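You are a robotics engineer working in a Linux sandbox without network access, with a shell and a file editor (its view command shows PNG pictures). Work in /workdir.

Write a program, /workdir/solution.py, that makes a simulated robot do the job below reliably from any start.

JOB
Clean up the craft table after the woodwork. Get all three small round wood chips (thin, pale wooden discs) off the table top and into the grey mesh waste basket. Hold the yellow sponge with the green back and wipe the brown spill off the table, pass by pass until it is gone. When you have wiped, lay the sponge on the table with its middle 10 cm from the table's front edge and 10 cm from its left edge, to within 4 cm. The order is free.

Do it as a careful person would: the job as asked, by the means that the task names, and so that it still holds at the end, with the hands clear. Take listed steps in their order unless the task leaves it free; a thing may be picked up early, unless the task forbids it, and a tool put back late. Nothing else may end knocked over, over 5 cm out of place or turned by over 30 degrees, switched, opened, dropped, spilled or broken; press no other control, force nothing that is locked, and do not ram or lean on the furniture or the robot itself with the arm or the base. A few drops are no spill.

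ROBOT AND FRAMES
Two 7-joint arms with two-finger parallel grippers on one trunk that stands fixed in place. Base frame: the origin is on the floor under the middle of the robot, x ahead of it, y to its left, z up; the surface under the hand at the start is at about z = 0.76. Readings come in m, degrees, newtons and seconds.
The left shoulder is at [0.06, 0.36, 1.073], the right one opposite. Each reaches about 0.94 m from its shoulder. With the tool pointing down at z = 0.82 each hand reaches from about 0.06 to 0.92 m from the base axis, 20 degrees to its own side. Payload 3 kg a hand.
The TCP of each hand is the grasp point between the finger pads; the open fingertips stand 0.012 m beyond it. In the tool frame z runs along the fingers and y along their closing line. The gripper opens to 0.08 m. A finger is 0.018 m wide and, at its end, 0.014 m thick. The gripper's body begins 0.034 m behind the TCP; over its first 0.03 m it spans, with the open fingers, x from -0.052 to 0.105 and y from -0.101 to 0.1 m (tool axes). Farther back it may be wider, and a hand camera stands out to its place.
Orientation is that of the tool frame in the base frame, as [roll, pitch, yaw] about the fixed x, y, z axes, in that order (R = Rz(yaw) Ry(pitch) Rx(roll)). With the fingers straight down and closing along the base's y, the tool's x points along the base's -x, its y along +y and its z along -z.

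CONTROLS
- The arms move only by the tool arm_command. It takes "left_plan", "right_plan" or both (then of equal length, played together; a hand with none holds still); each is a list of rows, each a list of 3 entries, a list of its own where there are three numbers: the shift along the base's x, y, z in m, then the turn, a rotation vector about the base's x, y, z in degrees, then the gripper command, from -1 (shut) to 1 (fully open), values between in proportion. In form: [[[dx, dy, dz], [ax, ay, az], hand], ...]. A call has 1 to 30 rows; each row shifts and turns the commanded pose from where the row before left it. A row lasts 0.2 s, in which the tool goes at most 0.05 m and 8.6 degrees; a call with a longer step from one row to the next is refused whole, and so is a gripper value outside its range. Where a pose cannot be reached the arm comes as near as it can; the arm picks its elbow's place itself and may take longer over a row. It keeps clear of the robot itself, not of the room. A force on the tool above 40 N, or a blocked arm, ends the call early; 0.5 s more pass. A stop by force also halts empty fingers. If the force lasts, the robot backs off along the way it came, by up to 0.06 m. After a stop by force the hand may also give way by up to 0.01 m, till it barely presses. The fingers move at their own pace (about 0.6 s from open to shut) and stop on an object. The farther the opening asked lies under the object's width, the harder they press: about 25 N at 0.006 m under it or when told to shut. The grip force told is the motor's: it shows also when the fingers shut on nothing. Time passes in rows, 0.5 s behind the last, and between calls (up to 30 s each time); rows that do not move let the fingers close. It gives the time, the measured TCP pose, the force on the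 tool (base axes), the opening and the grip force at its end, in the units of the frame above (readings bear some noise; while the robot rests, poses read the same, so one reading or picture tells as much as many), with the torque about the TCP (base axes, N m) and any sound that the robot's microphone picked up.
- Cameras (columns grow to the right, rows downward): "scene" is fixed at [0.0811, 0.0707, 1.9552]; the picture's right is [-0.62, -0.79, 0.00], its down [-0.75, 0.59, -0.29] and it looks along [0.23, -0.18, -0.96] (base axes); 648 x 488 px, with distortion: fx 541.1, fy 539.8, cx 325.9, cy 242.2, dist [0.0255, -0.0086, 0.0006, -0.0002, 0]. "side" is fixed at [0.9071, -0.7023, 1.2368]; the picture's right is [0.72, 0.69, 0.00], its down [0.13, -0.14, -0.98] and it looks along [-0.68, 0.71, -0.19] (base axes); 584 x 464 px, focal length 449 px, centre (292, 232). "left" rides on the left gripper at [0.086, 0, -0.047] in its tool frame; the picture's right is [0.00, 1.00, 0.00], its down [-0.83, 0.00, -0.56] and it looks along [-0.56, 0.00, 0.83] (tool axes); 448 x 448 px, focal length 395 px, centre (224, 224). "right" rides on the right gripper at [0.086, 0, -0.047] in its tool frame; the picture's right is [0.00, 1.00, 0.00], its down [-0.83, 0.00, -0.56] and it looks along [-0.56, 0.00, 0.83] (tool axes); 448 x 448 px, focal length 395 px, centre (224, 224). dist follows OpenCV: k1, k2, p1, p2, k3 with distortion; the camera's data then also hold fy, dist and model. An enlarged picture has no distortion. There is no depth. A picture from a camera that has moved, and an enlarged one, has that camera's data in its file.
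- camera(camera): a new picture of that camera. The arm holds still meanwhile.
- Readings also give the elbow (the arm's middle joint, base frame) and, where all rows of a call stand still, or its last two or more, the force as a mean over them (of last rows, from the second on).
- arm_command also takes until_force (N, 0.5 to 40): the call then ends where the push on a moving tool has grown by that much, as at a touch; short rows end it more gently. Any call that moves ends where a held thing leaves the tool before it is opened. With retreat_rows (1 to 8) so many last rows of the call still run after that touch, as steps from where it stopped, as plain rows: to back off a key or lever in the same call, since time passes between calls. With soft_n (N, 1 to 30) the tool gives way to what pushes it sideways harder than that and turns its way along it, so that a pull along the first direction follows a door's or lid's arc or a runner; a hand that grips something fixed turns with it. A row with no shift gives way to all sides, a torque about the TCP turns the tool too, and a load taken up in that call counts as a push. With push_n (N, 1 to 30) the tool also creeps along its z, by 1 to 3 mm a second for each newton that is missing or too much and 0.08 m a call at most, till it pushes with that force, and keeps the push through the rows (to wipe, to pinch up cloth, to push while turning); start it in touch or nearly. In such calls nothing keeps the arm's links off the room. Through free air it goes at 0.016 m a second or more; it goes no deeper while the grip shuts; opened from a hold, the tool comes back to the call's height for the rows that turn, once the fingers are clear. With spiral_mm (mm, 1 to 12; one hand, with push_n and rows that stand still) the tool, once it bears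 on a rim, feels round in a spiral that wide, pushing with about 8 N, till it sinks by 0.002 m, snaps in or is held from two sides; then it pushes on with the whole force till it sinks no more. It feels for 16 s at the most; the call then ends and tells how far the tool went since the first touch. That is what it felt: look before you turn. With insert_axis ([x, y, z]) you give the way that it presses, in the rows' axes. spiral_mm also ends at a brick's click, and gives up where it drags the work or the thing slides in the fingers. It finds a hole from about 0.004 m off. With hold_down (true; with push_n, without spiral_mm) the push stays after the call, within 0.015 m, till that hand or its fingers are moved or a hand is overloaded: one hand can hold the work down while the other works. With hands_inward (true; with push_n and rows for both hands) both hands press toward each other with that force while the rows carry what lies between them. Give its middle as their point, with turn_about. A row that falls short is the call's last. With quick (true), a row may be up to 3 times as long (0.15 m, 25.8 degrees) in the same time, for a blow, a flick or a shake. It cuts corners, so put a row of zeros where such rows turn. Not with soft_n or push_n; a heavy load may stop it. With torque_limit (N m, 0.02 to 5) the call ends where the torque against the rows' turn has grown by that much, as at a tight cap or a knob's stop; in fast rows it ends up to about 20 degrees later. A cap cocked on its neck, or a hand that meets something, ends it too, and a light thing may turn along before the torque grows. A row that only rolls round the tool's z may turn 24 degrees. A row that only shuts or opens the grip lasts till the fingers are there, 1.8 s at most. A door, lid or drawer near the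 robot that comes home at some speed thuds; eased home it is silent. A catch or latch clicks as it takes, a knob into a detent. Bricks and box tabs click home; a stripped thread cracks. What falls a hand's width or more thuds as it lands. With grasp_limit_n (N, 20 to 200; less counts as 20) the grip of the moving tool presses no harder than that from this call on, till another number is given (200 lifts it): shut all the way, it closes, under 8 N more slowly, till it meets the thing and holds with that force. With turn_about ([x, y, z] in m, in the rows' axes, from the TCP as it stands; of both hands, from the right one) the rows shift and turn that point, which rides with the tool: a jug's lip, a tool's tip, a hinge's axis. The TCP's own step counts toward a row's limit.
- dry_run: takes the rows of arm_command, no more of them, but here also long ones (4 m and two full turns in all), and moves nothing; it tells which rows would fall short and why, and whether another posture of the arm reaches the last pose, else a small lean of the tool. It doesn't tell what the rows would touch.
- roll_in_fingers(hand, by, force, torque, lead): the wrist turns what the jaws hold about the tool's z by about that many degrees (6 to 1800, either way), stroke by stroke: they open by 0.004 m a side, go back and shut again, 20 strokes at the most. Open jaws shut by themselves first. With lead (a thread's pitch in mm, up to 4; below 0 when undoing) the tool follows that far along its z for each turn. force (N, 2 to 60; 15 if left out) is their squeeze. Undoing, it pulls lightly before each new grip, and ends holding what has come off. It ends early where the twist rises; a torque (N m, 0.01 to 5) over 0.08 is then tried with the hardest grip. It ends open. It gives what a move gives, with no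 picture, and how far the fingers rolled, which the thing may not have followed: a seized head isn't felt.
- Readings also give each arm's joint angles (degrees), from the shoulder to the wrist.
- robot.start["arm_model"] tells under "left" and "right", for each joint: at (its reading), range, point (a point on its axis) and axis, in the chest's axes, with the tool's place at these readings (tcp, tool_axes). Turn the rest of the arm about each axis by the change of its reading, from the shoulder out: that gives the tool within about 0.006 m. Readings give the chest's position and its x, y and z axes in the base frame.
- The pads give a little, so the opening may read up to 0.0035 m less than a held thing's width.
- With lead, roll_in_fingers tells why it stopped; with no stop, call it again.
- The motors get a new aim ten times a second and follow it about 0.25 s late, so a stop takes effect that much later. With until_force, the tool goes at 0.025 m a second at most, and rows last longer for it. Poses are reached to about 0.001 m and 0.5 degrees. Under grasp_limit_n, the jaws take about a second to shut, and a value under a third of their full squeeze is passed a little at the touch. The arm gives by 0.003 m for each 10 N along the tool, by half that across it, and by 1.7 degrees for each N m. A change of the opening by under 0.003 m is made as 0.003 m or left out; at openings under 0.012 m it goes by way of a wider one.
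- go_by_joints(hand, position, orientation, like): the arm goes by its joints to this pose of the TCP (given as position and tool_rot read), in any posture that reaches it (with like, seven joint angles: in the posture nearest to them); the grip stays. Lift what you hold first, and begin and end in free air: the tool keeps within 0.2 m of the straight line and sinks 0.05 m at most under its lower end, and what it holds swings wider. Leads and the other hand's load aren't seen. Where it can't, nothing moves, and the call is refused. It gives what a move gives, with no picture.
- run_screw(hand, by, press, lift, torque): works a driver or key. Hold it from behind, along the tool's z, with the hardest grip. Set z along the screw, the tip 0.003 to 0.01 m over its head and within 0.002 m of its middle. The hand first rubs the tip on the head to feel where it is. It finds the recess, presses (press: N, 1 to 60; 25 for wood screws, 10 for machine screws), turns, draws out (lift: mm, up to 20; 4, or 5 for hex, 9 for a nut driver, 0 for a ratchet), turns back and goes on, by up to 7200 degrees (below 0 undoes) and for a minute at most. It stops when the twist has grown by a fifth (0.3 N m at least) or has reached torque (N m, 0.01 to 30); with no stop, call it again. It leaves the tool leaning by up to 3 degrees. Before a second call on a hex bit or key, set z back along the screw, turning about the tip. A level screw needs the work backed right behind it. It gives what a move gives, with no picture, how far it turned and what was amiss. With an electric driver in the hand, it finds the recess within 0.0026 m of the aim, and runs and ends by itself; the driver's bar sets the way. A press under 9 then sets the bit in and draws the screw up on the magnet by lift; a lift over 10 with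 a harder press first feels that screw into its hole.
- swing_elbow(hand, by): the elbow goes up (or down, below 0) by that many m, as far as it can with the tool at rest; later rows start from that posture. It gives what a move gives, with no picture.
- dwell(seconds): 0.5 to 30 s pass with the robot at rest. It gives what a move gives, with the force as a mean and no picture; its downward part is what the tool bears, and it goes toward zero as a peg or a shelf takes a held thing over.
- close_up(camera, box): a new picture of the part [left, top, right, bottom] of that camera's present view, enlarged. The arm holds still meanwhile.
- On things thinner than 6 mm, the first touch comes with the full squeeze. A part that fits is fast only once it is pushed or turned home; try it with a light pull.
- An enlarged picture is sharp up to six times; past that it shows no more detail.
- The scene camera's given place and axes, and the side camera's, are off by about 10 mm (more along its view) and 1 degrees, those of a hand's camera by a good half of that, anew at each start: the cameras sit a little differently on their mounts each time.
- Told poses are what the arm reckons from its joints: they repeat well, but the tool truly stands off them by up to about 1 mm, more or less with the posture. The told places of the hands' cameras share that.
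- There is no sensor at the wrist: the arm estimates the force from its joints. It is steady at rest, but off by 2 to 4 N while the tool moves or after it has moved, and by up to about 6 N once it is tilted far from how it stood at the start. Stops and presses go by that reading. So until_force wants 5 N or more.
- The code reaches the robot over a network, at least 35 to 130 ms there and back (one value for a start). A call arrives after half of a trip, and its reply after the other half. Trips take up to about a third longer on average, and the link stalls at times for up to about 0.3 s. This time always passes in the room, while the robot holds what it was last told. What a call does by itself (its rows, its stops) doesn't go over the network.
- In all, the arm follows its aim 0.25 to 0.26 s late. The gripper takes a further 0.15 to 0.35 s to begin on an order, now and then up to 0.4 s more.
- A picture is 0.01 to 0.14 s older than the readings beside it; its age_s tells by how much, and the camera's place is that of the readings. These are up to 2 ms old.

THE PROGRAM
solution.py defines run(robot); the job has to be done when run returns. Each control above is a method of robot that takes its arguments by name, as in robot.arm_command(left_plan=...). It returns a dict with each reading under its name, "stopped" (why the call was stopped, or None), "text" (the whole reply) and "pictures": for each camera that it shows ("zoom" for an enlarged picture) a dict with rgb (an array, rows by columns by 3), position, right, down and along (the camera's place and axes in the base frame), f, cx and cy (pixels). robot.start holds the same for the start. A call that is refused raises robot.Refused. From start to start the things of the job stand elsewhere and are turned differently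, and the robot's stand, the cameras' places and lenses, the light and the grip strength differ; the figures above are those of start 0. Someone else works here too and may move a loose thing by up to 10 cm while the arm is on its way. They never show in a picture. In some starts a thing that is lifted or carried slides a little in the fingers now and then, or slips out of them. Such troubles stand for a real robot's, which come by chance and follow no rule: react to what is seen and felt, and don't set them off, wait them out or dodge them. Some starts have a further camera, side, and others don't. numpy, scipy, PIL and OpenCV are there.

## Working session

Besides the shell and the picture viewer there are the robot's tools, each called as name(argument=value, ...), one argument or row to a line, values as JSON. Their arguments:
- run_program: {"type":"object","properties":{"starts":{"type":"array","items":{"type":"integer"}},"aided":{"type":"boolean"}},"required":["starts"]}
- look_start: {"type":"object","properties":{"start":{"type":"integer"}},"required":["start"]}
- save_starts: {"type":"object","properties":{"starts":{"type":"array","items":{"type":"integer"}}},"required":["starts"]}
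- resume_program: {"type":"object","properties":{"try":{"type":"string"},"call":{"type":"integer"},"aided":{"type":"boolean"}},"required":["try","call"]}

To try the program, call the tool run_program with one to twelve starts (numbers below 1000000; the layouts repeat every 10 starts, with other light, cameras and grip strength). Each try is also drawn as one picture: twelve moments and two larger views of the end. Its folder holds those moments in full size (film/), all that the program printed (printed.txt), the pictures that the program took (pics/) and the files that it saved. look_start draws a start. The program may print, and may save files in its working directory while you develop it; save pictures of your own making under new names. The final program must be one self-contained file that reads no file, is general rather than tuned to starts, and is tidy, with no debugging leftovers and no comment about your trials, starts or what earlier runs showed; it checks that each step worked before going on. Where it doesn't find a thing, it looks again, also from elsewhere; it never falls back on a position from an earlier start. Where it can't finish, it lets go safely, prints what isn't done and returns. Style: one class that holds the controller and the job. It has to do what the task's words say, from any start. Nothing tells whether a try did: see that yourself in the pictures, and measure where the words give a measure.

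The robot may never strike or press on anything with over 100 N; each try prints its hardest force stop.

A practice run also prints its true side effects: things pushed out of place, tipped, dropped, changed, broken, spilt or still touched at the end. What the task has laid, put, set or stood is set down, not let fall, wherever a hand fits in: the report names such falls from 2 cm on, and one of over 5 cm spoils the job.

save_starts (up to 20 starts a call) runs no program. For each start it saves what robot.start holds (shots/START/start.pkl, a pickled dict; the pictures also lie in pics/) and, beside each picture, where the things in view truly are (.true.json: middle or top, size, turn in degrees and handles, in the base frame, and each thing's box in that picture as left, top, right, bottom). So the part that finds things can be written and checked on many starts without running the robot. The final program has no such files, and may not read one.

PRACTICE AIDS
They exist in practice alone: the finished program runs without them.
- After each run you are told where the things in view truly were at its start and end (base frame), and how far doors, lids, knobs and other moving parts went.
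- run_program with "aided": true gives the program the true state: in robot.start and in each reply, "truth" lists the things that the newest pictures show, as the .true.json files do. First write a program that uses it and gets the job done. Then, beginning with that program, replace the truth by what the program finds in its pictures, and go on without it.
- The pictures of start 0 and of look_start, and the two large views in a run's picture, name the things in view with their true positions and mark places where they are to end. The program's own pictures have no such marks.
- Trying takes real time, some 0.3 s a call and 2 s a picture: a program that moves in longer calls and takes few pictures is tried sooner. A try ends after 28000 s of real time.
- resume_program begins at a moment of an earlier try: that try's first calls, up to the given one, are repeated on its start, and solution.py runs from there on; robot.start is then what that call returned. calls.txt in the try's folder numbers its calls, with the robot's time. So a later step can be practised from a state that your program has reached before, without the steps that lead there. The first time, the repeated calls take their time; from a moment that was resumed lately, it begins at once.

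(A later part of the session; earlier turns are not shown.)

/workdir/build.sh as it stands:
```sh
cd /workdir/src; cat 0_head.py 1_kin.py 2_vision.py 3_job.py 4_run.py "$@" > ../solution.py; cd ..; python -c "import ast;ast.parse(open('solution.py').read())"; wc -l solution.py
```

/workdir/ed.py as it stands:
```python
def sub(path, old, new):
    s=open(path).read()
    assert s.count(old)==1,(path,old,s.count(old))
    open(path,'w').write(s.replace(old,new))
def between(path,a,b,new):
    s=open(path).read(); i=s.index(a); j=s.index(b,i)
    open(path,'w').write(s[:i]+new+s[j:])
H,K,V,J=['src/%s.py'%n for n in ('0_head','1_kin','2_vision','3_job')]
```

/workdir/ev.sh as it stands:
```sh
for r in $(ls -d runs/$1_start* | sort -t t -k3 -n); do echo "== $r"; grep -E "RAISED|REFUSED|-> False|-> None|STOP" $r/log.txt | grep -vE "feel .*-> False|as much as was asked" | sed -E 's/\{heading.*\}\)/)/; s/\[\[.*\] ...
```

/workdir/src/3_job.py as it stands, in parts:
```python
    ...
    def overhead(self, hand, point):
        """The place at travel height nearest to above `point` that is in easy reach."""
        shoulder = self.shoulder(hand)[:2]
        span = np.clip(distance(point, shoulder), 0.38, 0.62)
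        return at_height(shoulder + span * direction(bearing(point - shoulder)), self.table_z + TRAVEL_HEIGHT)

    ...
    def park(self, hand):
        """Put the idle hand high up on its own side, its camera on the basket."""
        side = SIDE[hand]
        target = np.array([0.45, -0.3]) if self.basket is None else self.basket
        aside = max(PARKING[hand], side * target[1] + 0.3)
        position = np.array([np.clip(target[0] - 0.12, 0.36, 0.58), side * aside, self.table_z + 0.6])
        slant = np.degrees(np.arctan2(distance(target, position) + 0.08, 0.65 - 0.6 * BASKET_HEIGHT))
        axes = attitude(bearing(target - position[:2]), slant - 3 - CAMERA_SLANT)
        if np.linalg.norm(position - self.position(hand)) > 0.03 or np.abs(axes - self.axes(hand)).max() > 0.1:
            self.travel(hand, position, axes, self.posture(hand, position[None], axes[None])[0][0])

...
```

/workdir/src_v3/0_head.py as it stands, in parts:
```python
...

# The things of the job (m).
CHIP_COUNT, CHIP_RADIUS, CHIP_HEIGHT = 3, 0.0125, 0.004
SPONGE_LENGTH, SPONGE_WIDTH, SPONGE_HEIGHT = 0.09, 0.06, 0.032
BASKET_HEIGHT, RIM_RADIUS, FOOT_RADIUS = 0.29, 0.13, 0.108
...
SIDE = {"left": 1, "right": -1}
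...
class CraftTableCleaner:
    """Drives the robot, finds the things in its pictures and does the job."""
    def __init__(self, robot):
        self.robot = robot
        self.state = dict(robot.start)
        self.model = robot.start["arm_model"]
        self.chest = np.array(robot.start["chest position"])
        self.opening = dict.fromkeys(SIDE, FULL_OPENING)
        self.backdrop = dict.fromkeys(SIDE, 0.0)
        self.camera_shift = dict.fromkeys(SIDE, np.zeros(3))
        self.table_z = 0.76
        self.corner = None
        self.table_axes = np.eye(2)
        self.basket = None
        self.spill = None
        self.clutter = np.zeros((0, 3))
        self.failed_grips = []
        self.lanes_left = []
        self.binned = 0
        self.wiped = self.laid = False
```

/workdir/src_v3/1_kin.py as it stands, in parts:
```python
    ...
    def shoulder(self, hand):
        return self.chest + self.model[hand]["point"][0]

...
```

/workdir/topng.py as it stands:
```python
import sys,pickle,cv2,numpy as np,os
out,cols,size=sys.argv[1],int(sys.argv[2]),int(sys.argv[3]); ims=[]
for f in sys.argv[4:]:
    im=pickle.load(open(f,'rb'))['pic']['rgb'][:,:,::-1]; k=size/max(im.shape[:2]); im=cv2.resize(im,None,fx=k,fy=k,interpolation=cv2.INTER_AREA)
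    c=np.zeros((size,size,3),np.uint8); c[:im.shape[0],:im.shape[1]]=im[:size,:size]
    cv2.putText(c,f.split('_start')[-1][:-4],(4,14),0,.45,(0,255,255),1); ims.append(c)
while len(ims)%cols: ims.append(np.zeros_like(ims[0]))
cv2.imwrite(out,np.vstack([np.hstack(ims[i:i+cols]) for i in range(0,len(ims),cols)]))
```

run_program(
  starts=[60,61,62,63,64,65,66,67,68,69,72,73],
)

```text
start 60: the program ran to its end; ended at 187 s after 124 calls; force stops 0; side effects: none; picture: runs/011_start60/film.png
truly, at the start (base frame, m): wooden disc middle [0.392, -0.042, 0.762], turned 157.0 degrees; waste paper basket middle [0.354, -0.272, 0.905], turned 179.0 degrees; wooden disc middle [0.503, -0.086, 0.762], turned -33.0 degrees; wooden disc middle [0.485, 0.004, 0.762], turned -165.0 degrees; sponge middle [0.451, 0.306, 0.776]; table front strip top [0.385, -0.5, 0.76], turned -90.0 degrees
truly, at the end (base frame, m): wooden disc middle [0.335, -0.289, 0.766], turned 170.0 degrees; waste paper basket middle [0.354, -0.272, 0.905], turned 179.0 degrees; wooden disc middle [0.336, -0.246, 0.766], turned -8.0 degrees; wooden disc middle [0.374, -0.268, 0.766], turned 172.0 degrees; sponge middle [0.354, 0.3, 0.776]; table front strip top [0.385, -0.5, 0.76], turned -90.0 degrees
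truly, parts that move: heat tool switch slides from 0 (shut) to 10 (open) mm: -0 at the start, -0 to -0 on the way, -0 at the end
Done: the chips are in the basket, the spill is gone and the sponge lies at its place.

start 61: the program ran to its end; ended at 195 s after 124 calls; force stops 0; side effects: none; picture: runs/011_start61/film.png
truly, at the start (base frame, m): wooden disc middle [0.503, -0.012, 0.762], turned 108.0 degrees; waste paper basket middle [0.425, -0.276, 0.905], turned 11.0 degrees; wooden disc middle [0.542, 0.124, 0.762], turned 66.0 degrees; wooden disc middle [0.329, -0.004, 0.762], turned -103.0 degrees; sponge middle [0.428, 0.337, 0.776]
truly, at the end (base frame, m): wooden disc middle [0.416, -0.292, 0.766], turned 101.0 degrees; waste paper basket middle [0.425, -0.276, 0.905], turned 11.0 degrees; wooden disc middle [0.414, -0.249, 0.766], turned 32.0 degrees; wooden disc middle [0.454, -0.272, 0.766], turned -153.0 degrees; sponge middle [0.402, 0.346, 0.776]; table front strip top [0.435, -0.45, 0.76], turned -90.0 degrees
truly, parts that move: heat tool switch slides from 0 (shut) to 10 (open) mm: -0 at the start, -0 to -0 on the way, -0 at the end
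Done: the chips are in the basket, the spill is gone and the sponge lies at its place.

start 62: the program ran to its end; ended at 193 s after 126 calls; force stops 0; side effects: none; picture: runs/011_start62/film.png
truly, at the start (base frame, m): wooden disc middle [0.436, -0.074, 0.762], turned -5.0 degrees; waste paper basket middle [0.369, -0.284, 0.905], turned 7.0 degrees; wooden disc middle [0.457, 0.002, 0.762], turned 158.0 degrees; wooden disc middle [0.262, 0.128, 0.762], turned 73.0 degrees; sponge middle [0.468, 0.29, 0.776]; table front strip top [0.385, -0.5, 0.76], turned -90.0 degrees
truly, at the end (base frame, m): wooden disc middle [0.359, -0.303, 0.766], turned 24.0 degrees; waste paper basket middle [0.369, -0.284, 0.905], turned 7.0 degrees; wooden disc middle [0.359, -0.26, 0.766], turned 136.0 degrees; wooden disc middle [0.397, -0.284, 0.766], turned 16.0 degrees; sponge middle [0.352, 0.294, 0.776]; table front strip top [0.385, -0.5, 0.76], turned -90.0 degrees
truly, parts that move: heat tool switch slides from 0 (shut) to 10 (open) mm: -0 at the start, -0 to -0 on the way, -0 at the end
Done: the chips are in the basket, the spill is gone and the sponge lies at its place.

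start 63: the program ran to its end; ended at 195 s after 132 calls; force stops 0; side effects: none; picture: runs/011_start63/film.png
truly, at the start (base frame, m): wooden disc middle [0.475, -0.03, 0.762], turned -115.0 degrees; waste paper basket middle [0.4, -0.25, 0.905], turned -90.0 degrees; wooden disc middle [0.269, 0.186, 0.762], turned -129.0 degrees; wooden disc middle [0.382, -0.034, 0.762], turned -36.0 degrees; sponge middle [0.383, 0.235, 0.776]; table front strip top [0.385, -0.5, 0.76], turned -90.0 degrees
truly, at the end (base frame, m): wooden disc middle [0.394, -0.267, 0.766], turned -104.0 degrees; waste paper basket middle [0.4, -0.25, 0.905], turned -90.0 degrees; wooden disc middle [0.432, -0.246, 0.766], turned 169.0 degrees; wooden disc middle [0.39, -0.206, 0.766], turned 60.0 degrees; sponge middle [0.352, 0.294, 0.776]; table front strip top [0.385, -0.5, 0.76], turned -90.0 degrees
truly, parts that move: heat tool switch slides from 0 (shut) to 10 (open) mm: -0 at the start, -0 to -0 on the way, -0 at the end
Done: the chips are in the basket, the spill is gone and the sponge lies at its place.

start 64: the program ran to its end; ended at 208 s after 145 calls; force stops 0; side effects: none; picture: runs/011_start64/film.png
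truly, at the start (base frame, m): wooden disc middle [0.402, -0.118, 0.762], turned 89.0 degrees; waste paper basket middle [0.366, -0.305, 0.905], turned -164.0 degrees; wooden disc middle [0.344, -0.016, 0.762], turned 13.0 degrees; wooden disc middle [0.491, -0.036, 0.762], turned 162.0 degrees; sponge middle [0.461, 0.256, 0.776]; table front strip top [0.385, -0.55, 0.76], turned -90.0 degrees
truly, at the end (base frame, m): wooden disc middle [0.356, -0.321, 0.766], turned 104.0 degrees; waste paper basket middle [0.366, -0.305, 0.905], turned -164.0 degrees; wooden disc middle [0.394, -0.301, 0.766], turned 3.0 degrees; wooden disc middle [0.356, -0.279, 0.766], turned 140.0 degrees; sponge middle [0.356, 0.244, 0.776]; table front strip top [0.385, -0.55, 0.76], turned -90.0 degrees
truly, parts that move: heat tool switch slides from 0 (shut) to 10 (open) mm: -0 at the start, -0 to -0 on the way, -0 at the end
Done: the chips are in the basket, the spill is gone and the sponge lies at its place.

start 65: the program ran to its end; ended at 193 s after 127 calls; force stops 0; side effects: none; picture: runs/011_start65/film.png
truly, at the start (base frame, m): wooden disc middle [0.267, -0.176, 0.762], turned -125.0 degrees; waste paper basket middle [0.323, -0.466, 0.905], turned -109.0 degrees; wooden disc middle [0.297, -0.046, 0.762], turned -122.0 degrees; wooden disc middle [0.307, -0.137, 0.762], turned -169.0 degrees; sponge middle [0.443, 0.26, 0.776]
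truly, at the end (base frame, m): wooden disc middle [0.306, -0.488, 0.766], turned -134.0 degrees; waste paper basket middle [0.323, -0.466, 0.905], turned -109.0 degrees; wooden disc middle [0.344, -0.466, 0.766], turned -134.0 degrees; wooden disc middle [0.307, -0.443, 0.766], turned -178.0 degrees; sponge middle [0.303, 0.247, 0.776]; table front strip top [0.335, -0.55, 0.76], turned -90.0 degrees
truly, parts that move: heat tool switch slides from 0 (shut) to 10 (open) mm: -0 at the start, -0 to -0 on the way, -0 at the end
Done: the chips are in the basket, the spill is gone and the sponge lies at its place.

start 66: the program ran to its end; ended at 199 s after 126 calls; force stops 0; side effects: none; picture: runs/011_start66/film.png
truly, at the start (base frame, m): wooden disc middle [0.692, 0.049, 0.762], turned -89.0 degrees; waste paper basket middle [0.717, -0.275, 0.905], turned 106.0 degrees; wooden disc middle [0.629, 0.007, 0.762], turned -13.0 degrees; wooden disc middle [0.665, -0.063, 0.762], turned 85.0 degrees; sponge middle [0.797, 0.35, 0.776]; table front strip top [0.735, -0.45, 0.76], turned -90.0 degrees
truly, at the end (base frame, m): wooden disc middle [0.701, -0.259, 0.766], turned -107.0 degrees; waste paper basket middle [0.717, -0.275, 0.905], turned 106.0 degrees; wooden disc middle [0.725, -0.269, 0.766], turned -41.0 degrees; wooden disc middle [0.7, -0.306, 0.766], turned 88.0 degrees; sponge middle [0.701, 0.353, 0.776]; table front strip top [0.735, -0.45, 0.76], turned -90.0 degrees
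truly, parts that move: heat tool switch slides from 0 (shut) to 10 (open) mm: -0 at the start, -0 to -0 on the way, -0 at the end
Done: the chips are in the basket, the spill is gone and the sponge lies at its place.

start 67: the program ran to its end; ended at 199 s after 124 calls; force stops 0; side effects: none; picture: runs/011_start67/film.png
truly, at the start (base frame, m): wooden disc middle [0.369, -0.021, 0.762], turned -51.0 degrees; waste paper basket middle [0.324, -0.226, 0.905], turned 97.0 degrees; wooden disc middle [0.323, 0.02, 0.762], turned 101.0 degrees; wooden disc middle [0.366, 0.141, 0.762], turned -122.0 degrees; sponge middle [0.441, 0.06, 0.776]
truly, at the end (base frame, m): wooden disc middle [0.314, -0.24, 0.766], turned -39.0 degrees; waste paper basket middle [0.324, -0.226, 0.905], turned 97.0 degrees; wooden disc middle [0.315, -0.198, 0.766], turned 104.0 degrees; wooden disc middle [0.352, -0.221, 0.766], turned -150.0 degrees; sponge middle [0.304, 0.35, 0.776]; table front strip top [0.335, -0.45, 0.76], turned -90.0 degrees
truly, parts that move: heat tool switch slides from 0 (shut) to 10 (open) mm: -0 at the start, -0 to -0 on the way, -0 at the end
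Done: the chips are in the basket, the spill is gone and the sponge lies at its place.

start 68: the program ran to its end; ended at 195 s after 125 calls; force stops 0; side effects: none; picture: runs/011_start68/film.png
truly, at the start (base frame, m): wooden disc middle [0.401, -0.017, 0.762], turned -25.0 degrees; waste paper basket middle [0.493, -0.333, 0.905], turned -7.0 degrees; wooden disc middle [0.609, -0.154, 0.762], turned -72.0 degrees; wooden disc middle [0.529, -0.115, 0.762], turned -130.0 degrees; sponge middle [0.584, 0.074, 0.776]; table front strip top [0.485, -0.5, 0.76], turned -90.0 degrees
truly, at the end (base frame, m): wooden disc middle [0.517, -0.328, 0.766], turned -35.0 degrees; waste paper basket middle [0.493, -0.333, 0.905], turned -7.0 degrees; wooden disc middle [0.48, -0.35, 0.766], turned -56.0 degrees; wooden disc middle [0.479, -0.305, 0.766], turned -112.0 degrees; sponge middle [0.455, 0.295, 0.776]; table front strip top [0.485, -0.5, 0.76], turned -90.0 degrees
truly, parts that move: heat tool switch slides from 0 (shut) to 10 (open) mm: -0 at the start, -0 to -0 on the way, -0 at the end
Done: the chips are in the basket, the spill is gone and the sponge lies at its place.

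start 69: the program ran to its end; ended at 218 s after 135 calls; force stops 0; side effects: none; picture: runs/011_start69/film.png
truly, at the start (base frame, m): wooden disc middle [0.394, 0.115, 0.762], turned 105.0 degrees; waste paper basket middle [0.312, -0.443, 0.905], turned -171.0 degrees; wooden disc middle [0.223, -0.011, 0.762], turned -22.0 degrees; wooden disc middle [0.398, -0.089, 0.762], turned -103.0 degrees; sponge middle [0.375, 0.299, 0.776]; table front strip top [0.335, -0.5, 0.76], turned -90.0 degrees
truly, at the end (base frame, m): wooden disc middle [0.293, -0.423, 0.766], turned 68.0 degrees; waste paper basket middle [0.312, -0.443, 0.905], turned -171.0 degrees; wooden disc middle [0.333, -0.45, 0.766], turned -100.0 degrees; wooden disc middle [0.295, -0.468, 0.766], turned -124.0 degrees; sponge middle [0.302, 0.29, 0.776]; table front strip top [0.335, -0.5, 0.76], turned -90.0 degrees
truly, parts that move: heat tool switch slides from 0 (shut) to 10 (open) mm: -0 at the start, -0 to -0 on the way, -0 at the end
Done: the chips are in the basket, the spill is gone and the sponge lies at its place.

start 72: the program ran to its end; ended at 188 s after 125 calls; force stops 0; side effects: none; picture: runs/011_start72/film.png
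truly, at the start (base frame, m): wooden disc middle [0.436, -0.074, 0.762], turned -5.0 degrees; waste paper basket middle [0.369, -0.284, 0.905], turned 7.0 degrees; wooden disc middle [0.457, 0.002, 0.762], turned 158.0 degrees; wooden disc middle [0.262, 0.128, 0.762], turned 73.0 degrees; sponge middle [0.468, 0.29, 0.776]
truly, at the end (base frame, m): wooden disc middle [0.358, -0.253, 0.766], turned 25.0 degrees; waste paper basket middle [0.369, -0.284, 0.905], turned 7.0 degrees; wooden disc middle [0.36, -0.297, 0.766], turned 134.0 degrees; wooden disc middle [0.398, -0.279, 0.766], turned 14.0 degrees; sponge middle [0.354, 0.296, 0.776]; table front strip top [0.385, -0.5, 0.76], turned -90.0 degrees
truly, parts that move: heat tool switch slides from 0 (shut) to 10 (open) mm: -0 at the start, -0 to -0 on the way, -0 at the end
Done: the chips are in the basket, the spill is gone and the sponge lies at its place.

start 73: the program ran to its end; ended at 231 s after 166 calls; force stops 0; side effects: none; picture: runs/011_start73/film.png
truly, at the start (base frame, m): wooden disc middle [0.475, -0.03, 0.762], turned -115.0 degrees; waste paper basket middle [0.4, -0.25, 0.905], turned -90.0 degrees; wooden disc middle [0.269, 0.186, 0.762], turned -129.0 degrees; wooden disc middle [0.382, -0.034, 0.762], turned -36.0 degrees; sponge middle [0.383, 0.235, 0.776]; table front strip top [0.385, -0.5, 0.76], turned -90.0 degrees
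truly, at the end (base frame, m): wooden disc middle [0.382, -0.274, 0.766], turned -61.0 degrees; waste paper basket middle [0.4, -0.25, 0.905], turned -90.0 degrees; wooden disc middle [0.419, -0.248, 0.766], turned -163.0 degrees; wooden disc middle [0.382, -0.23, 0.766], turned -32.0 degrees; sponge middle [0.352, 0.299, 0.776]; table front strip top [0.385, -0.5, 0.76], turned -90.0 degrees
truly, parts that move: heat tool switch slides from 0 (shut) to 10 (open) mm: -0 at the start, -0 to -0 on the way, -0 at the end
Done: the chips are in the basket, the spill is gone and the sponge lies at its place.
```

```bash
cd /workdir; sh ev.sh 011; python topng.py m.png 4 400 $(for r in $(ls -d runs/011_start*); do ls $r/v*_x_left.pkl | tail -1; done)
```

```text
== runs/011_start60
== runs/011_start61
 136.7 STOP 97 arm_command stopped in row 1 (left hand): the held thing left the tool; the commanded pose is now the measured one [-0.4, -1.6, 1.5] [0.4273, 0.3364, 0.787
== runs/011_start62
== runs/011_start63
== runs/011_start64
 104.4 STOP 78 arm_command stopped in row 3 (left hand): the held thing left the tool; the commanded pose is now the measured one [1.8, 3.0, -1.2] [0.4171, -0.0915, 0.815
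 104.4 carry_low (left, [0.464, -0.006]) -> False | L [0.417, -0.092, 0.815] 0.0 17.0
 104.4 carry_to_basket (left, [0.464, -0.006]) -> False | L [0.417, -0.092, 0.815] 0.0 17.0
== runs/011_start65
== runs/011_start66
   7.8 table_in (view) -> None | L [0.414, 0.22, 1.302] 0.0499 0.1
  24.7 REFUSED 15 go_by_joints it found no way there; nothing moved
== runs/011_start67
== runs/011_start68
== runs/011_start69
== runs/011_start72
 132.4 STOP 98 arm_command stopped in row 1 (left hand): the held thing left the tool; the commanded pose is now the measured one [0.0, 1.4, 0.1] [0.468, 0.2896, 0.7867]
 143.4 STOP 104 arm_command stopped in row 1 (left hand): the held thing left the tool; the commanded pose is now the measured one [0.7, 0.6, 3.0] [0.3709, 0.0612, 0.7811
== runs/011_start73
  52.3 STOP 34 arm_command stopped in row 11 (left hand): the held thing left the tool; the commanded pose is now the measured one [0.8, 0.8, 0.1] [0.4432, 0.1302, 1.14]
  52.3 carry_to_basket (left, [0.443, 0.13]) -> False | L [0.443, 0.13, 1.14] 0.0 18.5
 132.8 STOP 100 arm_command stopped in row 8 (left hand): the held thing left the tool; the commanded pose is now the measured one [1.8, 0.0, -0.1] [0.483, 0.0504, 1.0389
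 132.8 carry_to_basket (left, [0.483, 0.05]) -> False | L [0.483, 0.05, 1.039] 0.0 16.8
```

View /workdir/m.png

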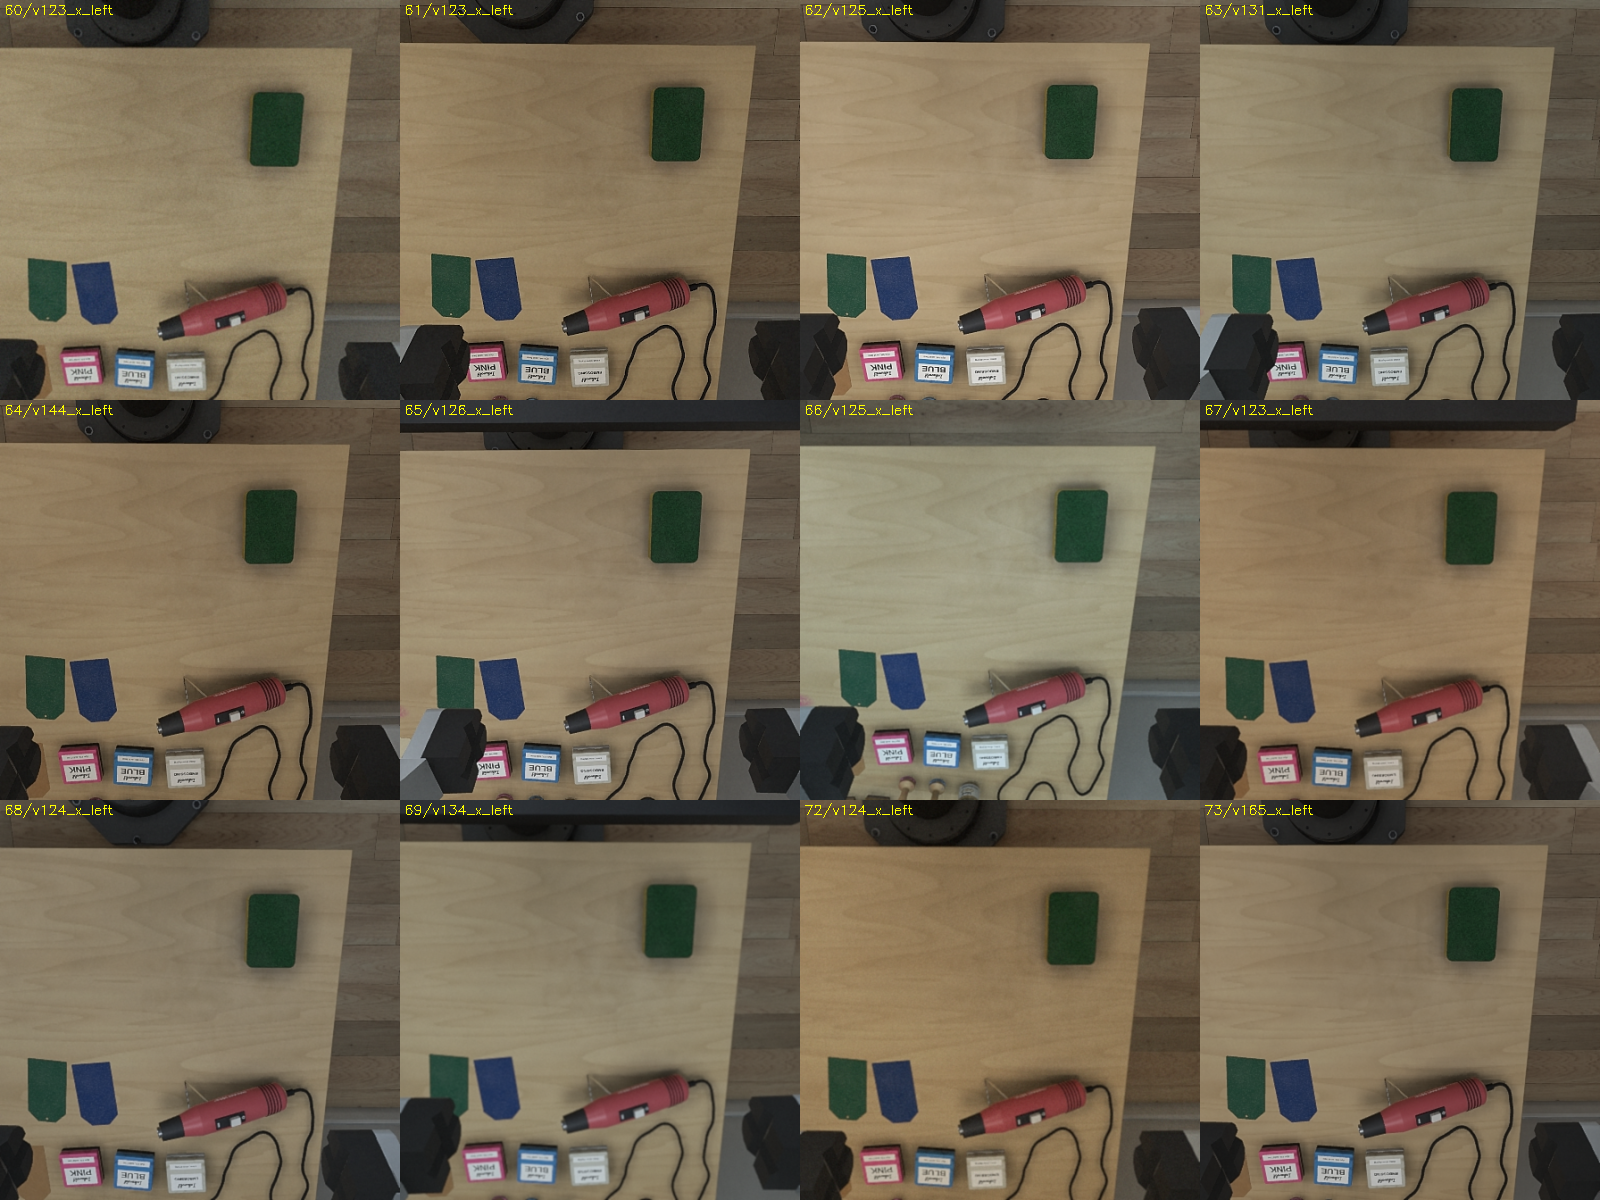

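View /workdir/runs/011_start73/film.png

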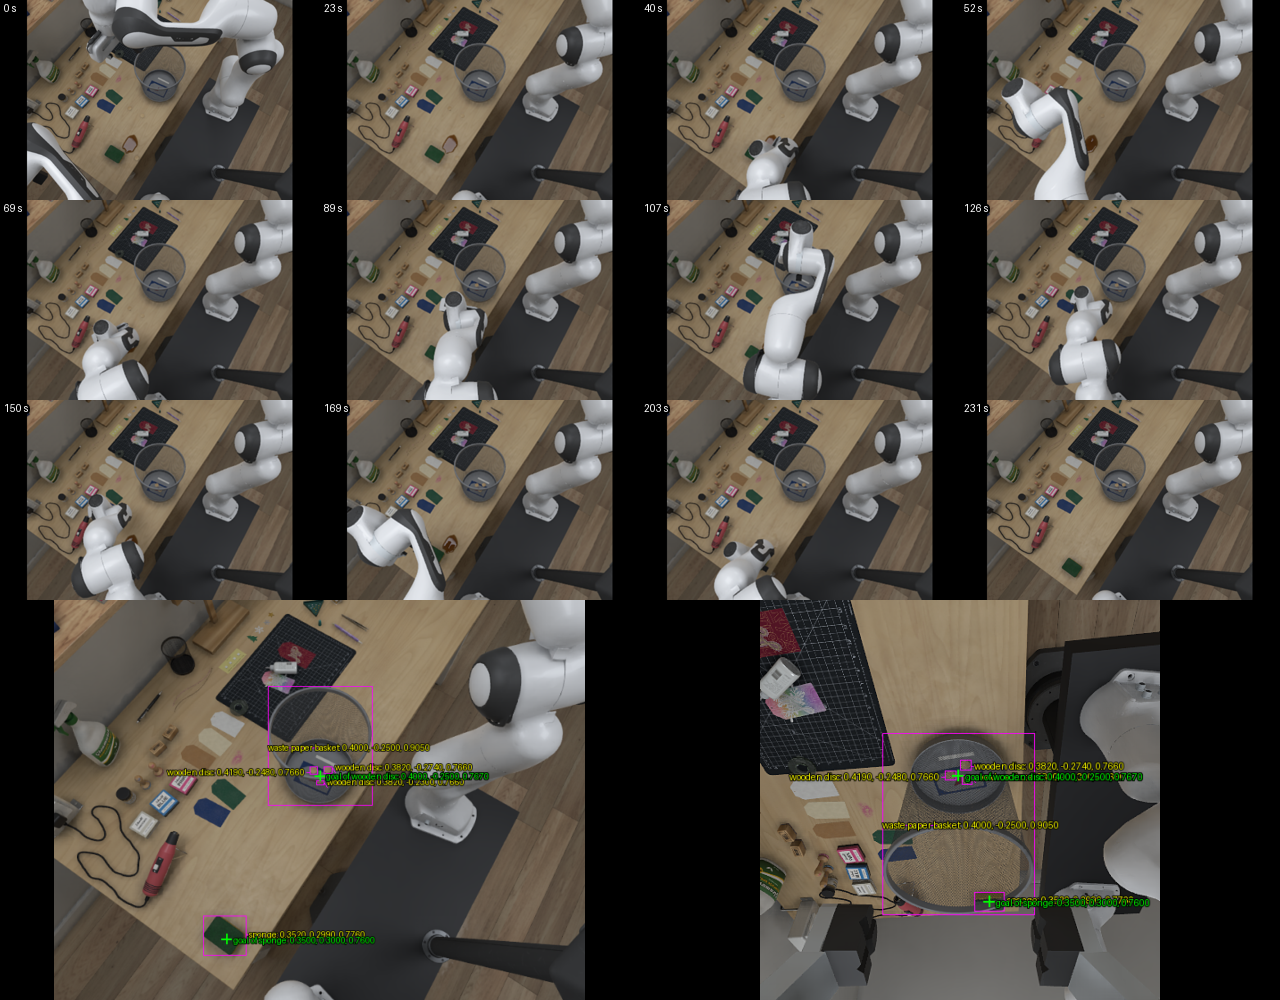

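```bash
cd /workdir; cat src/dev_log.py > src/dev_y.py; cat >> src/dev_y.py <<'EOF'

# force: crowded sponge once, and stale beliefs about chip, sponge, basket (as if moved)
FREE_DEPTH = 0.12
_pg = CraftTableCleaner.plan_grip
def _pg2(self, sponge, lean, heading):
    r = _pg(self, sponge, lean, heading)
    self.n_pg = getattr(self, "n_pg", 0) + 1
    if self.n_pg == 2: r["crowding"] = 1.0
    return r
CraftTableCleaner.plan_grip = _pg2
_us = CraftTableCleaner.use_sponge
def _us2(self, sponge, goal):
    self.n_us = getattr(self, "n_us", 0) + 1
    if self.n_us == 1: sponge = (sponge[0] + [-0.04, 0.05], sponge[1])
    return _us(self, sponge, goal)
CraftTableCleaner.use_sponge = _us2
_bc = CraftTableCleaner.bin_chip
def _bc2(self, chip):
    self.n_bc = getattr(self, "n_bc", 0) + 1
    if self.n_bc == 1: chip = chip + [0.02, 0.06]
    return _bc(self, chip)
CraftTableCleaner.bin_chip = _bc2
_cb = CraftTableCleaner.carry_to_basket
def _cb2(self, hand, spot):
    self.n_cb = getattr(self, "n_cb", 0) + 1
    if self.n_cb == 1: self.basket = self.basket + [0.03, 0.09]
    if self.n_cb == 2: self.basket = self.basket + [-0.07, -0.06]
    return _cb(self, hand, spot)
CraftTableCleaner.carry_to_basket = _cb2
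EOF
sh build.sh dev_y.py
```

```text
1043 solution.py
```

run_program(
  starts=[80,82,84,85,86,87],
  aided=true,
)

```text
start 80: the program ran to its end; ended at 248 s after 166 calls; force stops 0; side effects: none; picture: runs/012_start80/film.png
truly, at the start (base frame, m): wooden disc middle [0.392, -0.042, 0.762], turned 157.0 degrees; waste paper basket middle [0.354, -0.272, 0.905], turned 179.0 degrees; wooden disc middle [0.503, -0.086, 0.762], turned -33.0 degrees; wooden disc middle [0.485, 0.004, 0.762], turned -165.0 degrees; sponge middle [0.451, 0.306, 0.776]
truly, at the end (base frame, m): wooden disc middle [0.344, -0.244, 0.766], turned 174.0 degrees; waste paper basket middle [0.354, -0.272, 0.905], turned 179.0 degrees; wooden disc middle [0.344, -0.286, 0.766], turned -9.0 degrees; wooden disc middle [0.379, -0.268, 0.766], turned 172.0 degrees; sponge middle [0.355, 0.299, 0.776]; table front strip top [0.385, -0.5, 0.76], turned -90.0 degrees
truly, parts that move: heat tool switch slides from 0 (shut) to 10 (open) mm: -0 at the start, -0 to -0 on the way, -0 at the end
Done: the chips are in the basket, the spill is gone and the sponge lies at its place.

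start 82: the program ran to its end; ended at 239 s after 166 calls; force stops 0; side effects: none; picture: runs/012_start82/film.png
truly, at the start (base frame, m): wooden disc middle [0.436, -0.074, 0.762], turned -5.0 degrees; waste paper basket middle [0.369, -0.284, 0.905], turned 7.0 degrees; wooden disc middle [0.457, 0.002, 0.762], turned 158.0 degrees; wooden disc middle [0.262, 0.128, 0.762], turned 73.0 degrees; sponge middle [0.468, 0.29, 0.776]; table front strip top [0.385, -0.5, 0.76], turned -90.0 degrees
truly, at the end (base frame, m): wooden disc middle [0.348, -0.308, 0.766], turned 22.0 degrees; waste paper basket middle [0.369, -0.284, 0.905], turned 7.0 degrees; wooden disc middle [0.385, -0.288, 0.766], turned 136.0 degrees; wooden disc middle [0.345, -0.265, 0.766], turned 11.0 degrees; sponge middle [0.352, 0.3, 0.776]; table front strip top [0.385, -0.5, 0.76], turned -90.0 degrees
truly, parts that move: heat tool switch slides from 0 (shut) to 10 (open) mm: -0 at the start, -0 to -0 on the way, -0 at the end
Done: the chips are in the basket, the spill is gone and the sponge lies at its place.

start 84: the program ran to its end; ended at 224 s after 165 calls; force stops 0; side effects: none; picture: runs/012_start84/film.png
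truly, at the start (base frame, m): wooden disc middle [0.402, -0.118, 0.762], turned 89.0 degrees; waste paper basket middle [0.366, -0.305, 0.905], turned -164.0 degrees; wooden disc middle [0.344, -0.016, 0.762], turned 13.0 degrees; wooden disc middle [0.491, -0.036, 0.762], turned 162.0 degrees; sponge middle [0.461, 0.256, 0.776]
truly, at the end (base frame, m): wooden disc middle [0.353, -0.321, 0.766], turned 106.0 degrees; waste paper basket middle [0.366, -0.305, 0.905], turned -164.0 degrees; wooden disc middle [0.353, -0.248, 0.766], turned 4.0 degrees; wooden disc middle [0.391, -0.305, 0.766], turned 143.0 degrees; sponge middle [0.352, 0.252, 0.776]; table front strip top [0.385, -0.55, 0.76], turned -90.0 degrees
truly, parts that move: heat tool switch slides from 0 (shut) to 10 (open) mm: -0 at the start, -0 to -0 on the way, -0 at the end
Done: the chips are in the basket, the spill is gone and the sponge lies at its place.

start 85: the program ran to its end; ended at 292 s after 193 calls; force stops 0; side effects: none; picture: runs/012_start85/film.png
truly, at the start (base frame, m): wooden disc middle [0.267, -0.176, 0.762], turned -125.0 degrees; waste paper basket middle [0.323, -0.466, 0.905], turned -109.0 degrees; wooden disc middle [0.297, -0.046, 0.762], turned -122.0 degrees; wooden disc middle [0.307, -0.137, 0.762], turned -169.0 degrees; sponge middle [0.443, 0.26, 0.776]; table front strip top [0.335, -0.55, 0.76], turned -90.0 degrees
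truly, at the end (base frame, m): wooden disc middle [0.315, -0.485, 0.766], turned -129.0 degrees; waste paper basket middle [0.323, -0.466, 0.905], turned -109.0 degrees; wooden disc middle [0.349, -0.46, 0.766], turned -133.0 degrees; wooden disc middle [0.313, -0.437, 0.766], turned 91.0 degrees; sponge middle [0.304, 0.246, 0.776]; table front strip top [0.335, -0.55, 0.76], turned -90.0 degrees
truly, parts that move: heat tool switch slides from 0 (shut) to 10 (open) mm: -0 at the start, -0 to -0 on the way, -0 at the end
Interrupted: the left hand fell short of its aim
Done: the chips are in the basket, the spill is gone and the sponge lies at its place.

start 86: the program ran to its end; ended at 241 s after 168 calls; force stops 0; side effects: none; picture: runs/012_start86/film.png
truly, at the start (base frame, m): wooden disc middle [0.692, 0.049, 0.762], turned -89.0 degrees; waste paper basket middle [0.717, -0.275, 0.905], turned 106.0 degrees; wooden disc middle [0.629, 0.007, 0.762], turned -13.0 degrees; wooden disc middle [0.665, -0.063, 0.762], turned 85.0 degrees; sponge middle [0.797, 0.35, 0.776]; table front strip top [0.735, -0.45, 0.76], turned -90.0 degrees
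truly, at the end (base frame, m): wooden disc middle [0.71, -0.255, 0.766], turned -106.0 degrees; waste paper basket middle [0.717, -0.275, 0.905], turned 106.0 degrees; wooden disc middle [0.74, -0.269, 0.766], turned -45.0 degrees; wooden disc middle [0.714, -0.302, 0.766], turned 88.0 degrees; sponge middle [0.705, 0.352, 0.776]; table front strip top [0.735, -0.45, 0.76], turned -90.0 degrees
truly, parts that move: heat tool switch slides from 0 (shut) to 10 (open) mm: -0 at the start, -0 to -0 on the way, -0 at the end
Done: the chips are in the basket, the spill is gone and the sponge lies at its place.

start 87: the program ran to its end; ended at 270 s after 190 calls; force stops 0; side effects: none; picture: runs/012_start87/film.png
truly, at the start (base frame, m): wooden disc middle [0.369, -0.021, 0.762], turned -51.0 degrees; waste paper basket middle [0.324, -0.226, 0.905], turned 97.0 degrees; wooden disc middle [0.323, 0.02, 0.762], turned 101.0 degrees; wooden disc middle [0.366, 0.141, 0.762], turned -122.0 degrees; sponge middle [0.441, 0.06, 0.776]; table front strip top [0.335, -0.45, 0.76], turned -90.0 degrees
truly, at the end (base frame, m): wooden disc middle [0.312, -0.244, 0.766], turned -38.0 degrees; waste paper basket middle [0.324, -0.226, 0.905], turned 97.0 degrees; wooden disc middle [0.349, -0.223, 0.766], turned 105.0 degrees; wooden disc middle [0.312, -0.201, 0.766], turned -160.0 degrees; sponge middle [0.3, 0.35, 0.776]; table front strip top [0.335, -0.45, 0.76], turned -90.0 degrees
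truly, parts that move: heat tool switch slides from 0 (shut) to 10 (open) mm: -0 at the start, -0 to -0 on the way, -0 at the end
Interrupted: the left hand fell short of its aim
Done: the chips are in the basket, the spill is gone and the sponge lies at its place.
```

```bash
cd /workdir; sh ev.sh 012 200; grep -E "plan_grip|take_sponge|set_down|plan_work|RAISED|inspect" runs/012_start85/log.txt | cut -c1-330
```

```text
== runs/012_start80
  36.4 take_chip (left, [0.51, 0.064], ) -> False | L [0.51, 0.065, 0.893] 0.0499 0.1
 149.8 sponge_in (view) -> None | L [0.412, 0.397, 0.91] 0.0799 0.1
 149.8 take_sponge (([0.412, 0.357], 90.000), ) -> False | L [0.412, 0.397, 0.91] 0.0799 0.1
== runs/012_start82
  38.1 take_chip (left, [0.283, 0.189], ) -> False | L [0.302, 0.181, 0.892] 0.0499 0.1
 143.4 take_sponge (([0.426, 0.342], 177.580), ) -> False | L [0.466, 0.34, 0.91] 0.0801 0.0
== runs/012_start84
  34.0 take_chip (left, [0.514, 0.028], ) -> False | L [0.514, 0.029, 0.893] 0.05 0.1
  88.9 STOP 69 arm_command stopped in row 9 (left hand): the held thing left the tool; the commanded pose is now the measured one [-0.9, 1.6, -0.1] [0.3232, -0.2293, 1.1098]
  88.9 carry_to_basket (left, [0.406, 0.003]) -> False | L [0.323, -0.229, 1.11] 0.0 31.4
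 130.3 take_sponge (([0.424, 0.31], 13.069), ) -> False | L [0.45, 0.317, 0.914] 0.08 0.1
== runs/012_start85
  36.5 take_chip (left, [0.318, 0.013], ) -> False | L [0.318, 0.012, 0.892] 0.0499 0.0
  98.7 carry_to_basket RAISED RuntimeError('the left hand fell short of its aim')
 100.8 STOP 71 arm_command stopped in row 7 (left hand): the held thing left the tool; the commanded pose is now the measured one [-0.1, 1.0, 0.0] [0.3466, -0.2412, 1.131]
 190.5 take_sponge (([0.403, 0.308], 2.121), ) -> False | L [0.455, 0.31, 0.907] 0.08 0.0
== runs/012_start86
   7.8 table_in (view) -> None | L [0.413, 0.22, 1.302] 0.0499 0.0
  24.6 REFUSED 15 go_by_joints it found no way there; nothing moved
  38.8 take_chip (left, [0.652, 0.071], ) -> False | L [0.652, 0.072, 0.892] 0.0499 0.0
 141.1 take_sponge (([0.761, 0.401], 97.595), ) -> False | L [0.761, 0.402, 0.918] 0.08 0.1
== runs/012_start87
  35.6 take_chip (left, [0.387, 0.202], ) -> False | L [0.388, 0.202, 0.892] 0.0499 0.0
  90.6 carry_to_basket RAISED RuntimeError('the left hand fell short of its aim')
 171.9 take_sponge (([0.402, 0.114], 101.310), ) -> False | L [0.414, 0.052, 0.9] 0.0796 0.0
  98.7 carry_to_basket RAISED RuntimeError('the left hand fell short of its aim')
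 186.6 inspect ([0.303, 0.246]) -> ([0.443, 0.258], 2.121) | L [0.342, 0.147, 1.188] 0.08 0.0
 186.6 plan_work (([0.403, 0.308], [0.303, 0.246], [0.319, 0.213], [0.319, -0.005], [0.296, 0.213], [0.296, -0.005], [0.272, 0.213], [0.272, -0.005])) -> (0.000, -24.000) | L [0.342, 0.147, 1.188] 0.08 0.0
 186.6 plan_grip (([0.403, 0.308], 2.121), -24.000, 0.000) -> {heading: 2.121, lean: -24.000, top: [0.436, 0.303, 1.14], joints: [6.371, -16.174, 0.19, 123.422, 3.594, 96.498, 8.321], crowding: 0.000} | L [0.342, 0.147, 1.188] 0.08 0.0
 190.5 take_sponge (([0.403, 0.308], 2.121), {heading: 2.121, lean: -24.000, top: [0.436, 0.303, 1.14], joints: [6.371, -16.174, 0.19, 123.422, 3.594, 96.498, 8.321], crowding: 0.000}) -> False | L [0.455, 0.31, 0.907] 0.08 0.0
 195.1 inspect ([0.303, 0.246]) -> ([0.443, 0.258], 2.045) | L [0.342, 0.146, 1.188] 0.08 0.0
 195.1 plan_work (([0.443, 0.258], [0.303, 0.246], [0.319, 0.213], [0.319, -0.005], [0.296, 0.213], [0.296, -0.005], [0.272, 0.213], [0.272, -0.005])) -> (0.000, -24.000) | L [0.342, 0.146, 1.188] 0.08 0.0
 195.1 plan_grip (([0.443, 0.258], 2.045), -24.000, 0.000) -> {heading: 2.045, lean: -24.000, top: [0.443, 0.258, 1.14], joints: [11.442, -13.647, 0.392, 120.99, 5.716, 96.009, 13.275], crowding: 0.245} | L [0.342, 0.146, 1.188] 0.08 0.0
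 195.1 plan_grip (([0.443, 0.258], 2.045), 0, 0.000) -> {heading: 2.045, lean: 0, top: [0.443, 0.258, 1.14], joints: [14.938, -29.183, -0.002, 137.482, 0.004, 71.706, 16.98], crowding: 0.000} | L [0.342, 0.146, 1.188] 0.08 0.0
 207.5 take_sponge (([0.443, 0.258], 2.045), {heading: 2.045, lean: 0, top: [0.443, 0.258, 1.14], joints: [14.938, -29.183, -0.002, 137.482, 0.004, 71.706, 16.98], crowding: 0.000}) -> True | L [0.441, 0.261, 0.811] 0.0435 5.1
 214.9 set_down ([0.323, 0.258], [[-1.0, 0.0, 0.0], [0.0, 1.0, 0.0], [0.0, 0.0, -1.0]]) -> True | L [0.323, 0.258, 0.787] 0.0437 6.4
 225.6 inspect ([0.303, 0.246]) -> ([0.326, 0.256], 180.000) | L [0.342, 0.146, 1.188] 0.0796 0.1
 225.6 plan_work (([0.326, 0.256], [0.303, 0.246], [0.319, 0.213], [0.319, -0.005], [0.296, 0.213], [0.296, -0.005], [0.272, 0.213], [0.272, -0.005])) -> (0.000, -24.000) | L [0.342, 0.146, 1.188] 0.0796 0.1
 225.6 plan_grip (([0.326, 0.256], 180.000), -24.000, 0.000) -> {heading: 360.000, lean: -24.000, top: [0.414, 0.222, 1.14], joints: [17.224, -16.864, 0.119, 124.255, 7.033, 95.595, 16.595], crowding: 0.000} | L [0.342, 0.146, 1.188] 0.0796 0.1
 237.4 take_sponge (([0.326, 0.256], 180.000), {heading: 360.000, lean: -24.000, top: [0.414, 0.222, 1.14], joints: [17.224, -16.864, 0.119, 124.255, 7.033, 95.595, 16.595], crowding: 0.000}) -> True | L [0.325, 0.26, 0.812] 0.0433 5.2
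 242.3 set_down ([0.319, 0.213], [[-0.914, 0.0, -0.407], [0.0, 1.0, 0.0], [0.407, 0.0, -0.914]]) -> True | L [0.32, 0.214, 0.785] 0.0433 6.6
 255.0 set_down ([0.296, 0.213], [[-0.914, 0.0, -0.407], [0.0, 1.0, 0.0], [0.407, 0.0, -0.914]]) -> True | L [0.296, 0.213, 0.785] 0.0435 6.6
 267.4 set_down ([0.272, 0.213], [[-0.914, 0.0, -0.407], [0.0, 1.0, 0.0], [0.407, 0.0, -0.914]]) -> True | L [0.273, 0.214, 0.787] 0.0433 5.8
 279.9 set_down ([0.303, 0.246], [[-0.914, 0.0, -0.407], [0.0, 1.0, 0.0], [0.407, 0.0, -0.914]]) -> True | L [0.304, 0.246, 0.786] 0.0433 6.2
 286.9 inspect ([0.303, 0.246]) -> ([0.305, 0.245], 180.000) | L [0.342, 0.146, 1.187] 0.08 0.1
```

```bash
cd /workdir; cat ds.py; cat > e11.py <<'EOF'
from ed import *
import re
for p in (H,K,V,J):
    s=open(p).read()
    s=s.replace("        self.table_z = 0.76\n","")
    s=s.replace("self.table_z","TABLE_Z")
    open(p,'w').write(s)
sub(H,'''# The things of the job (m).
''','''# The things of the job (m).
TABLE_Z = 0.76
''')
sub(J,'''        """Put the idle hand high up on its own side, its camera on the basket."""
        side = SIDE[hand]
        target = np.array([0.45, -0.3]) if self.basket is None else self.basket
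''','''        """Put the idle hand high up on its own side, its camera on the basket (till that is found: ahead)."""
        side = SIDE[hand]
        target = self.shoulder("right")[:2] + [0.39, 0.06] if self.basket is None else self.basket
''')
EOF
echo; sed -n 1,200p b5.py | head -40
```

```text
import glob,pickle,numpy as np,sys,importlib.util,os,cv2
CORNER=[(.25,.4),(.3,.45),(.25,.4),(.25,.4),(.25,.35),(.2,.35),(.6,.45),(.2,.45),(.35,.4),(.2,.4)]
def runs(pat='runs/00[45]_start*'): return sorted(glob.glob(pat),key=lambda r:int(r.split('start')[1]))
def num(r): return int(r.split('start')[1].split('/')[0])
def load(r,tag='*'): return [dict(pickle.load(open(f,'rb')),f=f) for f in sorted(glob.glob(r+'/v*_'+tag+'.pkl'))]
def things(d,name): return [t for t in d['truth'] if t['name']==name]
def module(parts=('0_head','1_kin','2_vision','3_job')):
    src=''.join(open('/workdir/src/%s.py'%p).read() for p in parts)
    import types; m=types.ModuleType('sol'); exec(compile(src,'sol','exec'),m.__dict__); return m
class Fake:
    class Refused(Exception): pass
    def __init__(s,d): s.start=dict(d['state']); s.d=d
    def camera(s,camera): return dict(s.d['state'],pictures={camera:s.d['pic']})
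def show(c,d,opening=None):
    cam=d['f'].split('_')[-1][:-4]; c.robot.d=d
    if cam!='scene':
        w=d['state'][cam+'_grip_width']; c.opening[cam]=0.05 if abs(w-.05)<.002 else (0.08 if w>.07 else 0.0)
    return c.view(cam)

import ds,glob,numpy as np,sys,cv2,re
m=ds.module()
L=open('runs/009_start42/log.txt').read().splitlines()
k=[i for i,l in enumerate(L) if '0.238, -0.47' in l][0]; n=int(L[k-1].split()[2])
d=ds.load('runs/009_start42','x_right'); d=[x for x in d if 'v%03d'%n in x['f']][0]
c=m.CraftTableCleaner(ds.Fake(ds.load('runs/009_start42','x_left')[0])) if 0 else None
im=np.ascontiguousarray(d['pic']['rgb'][:,:,::-1]); p=d['pic']
B=np.array([p['right'],p['down'],p['along']]); l=B@(np.array([.238,-.47,.764])-p['position']); u=l[:2]/l[2]*p['f']+224
im=cv2.resize(im,None,fx=2,fy=2); cv2.circle(im,tuple((u*2).astype(int).tolist()),34,(0,0,255),1); cv2.imwrite('m.png',im)
```

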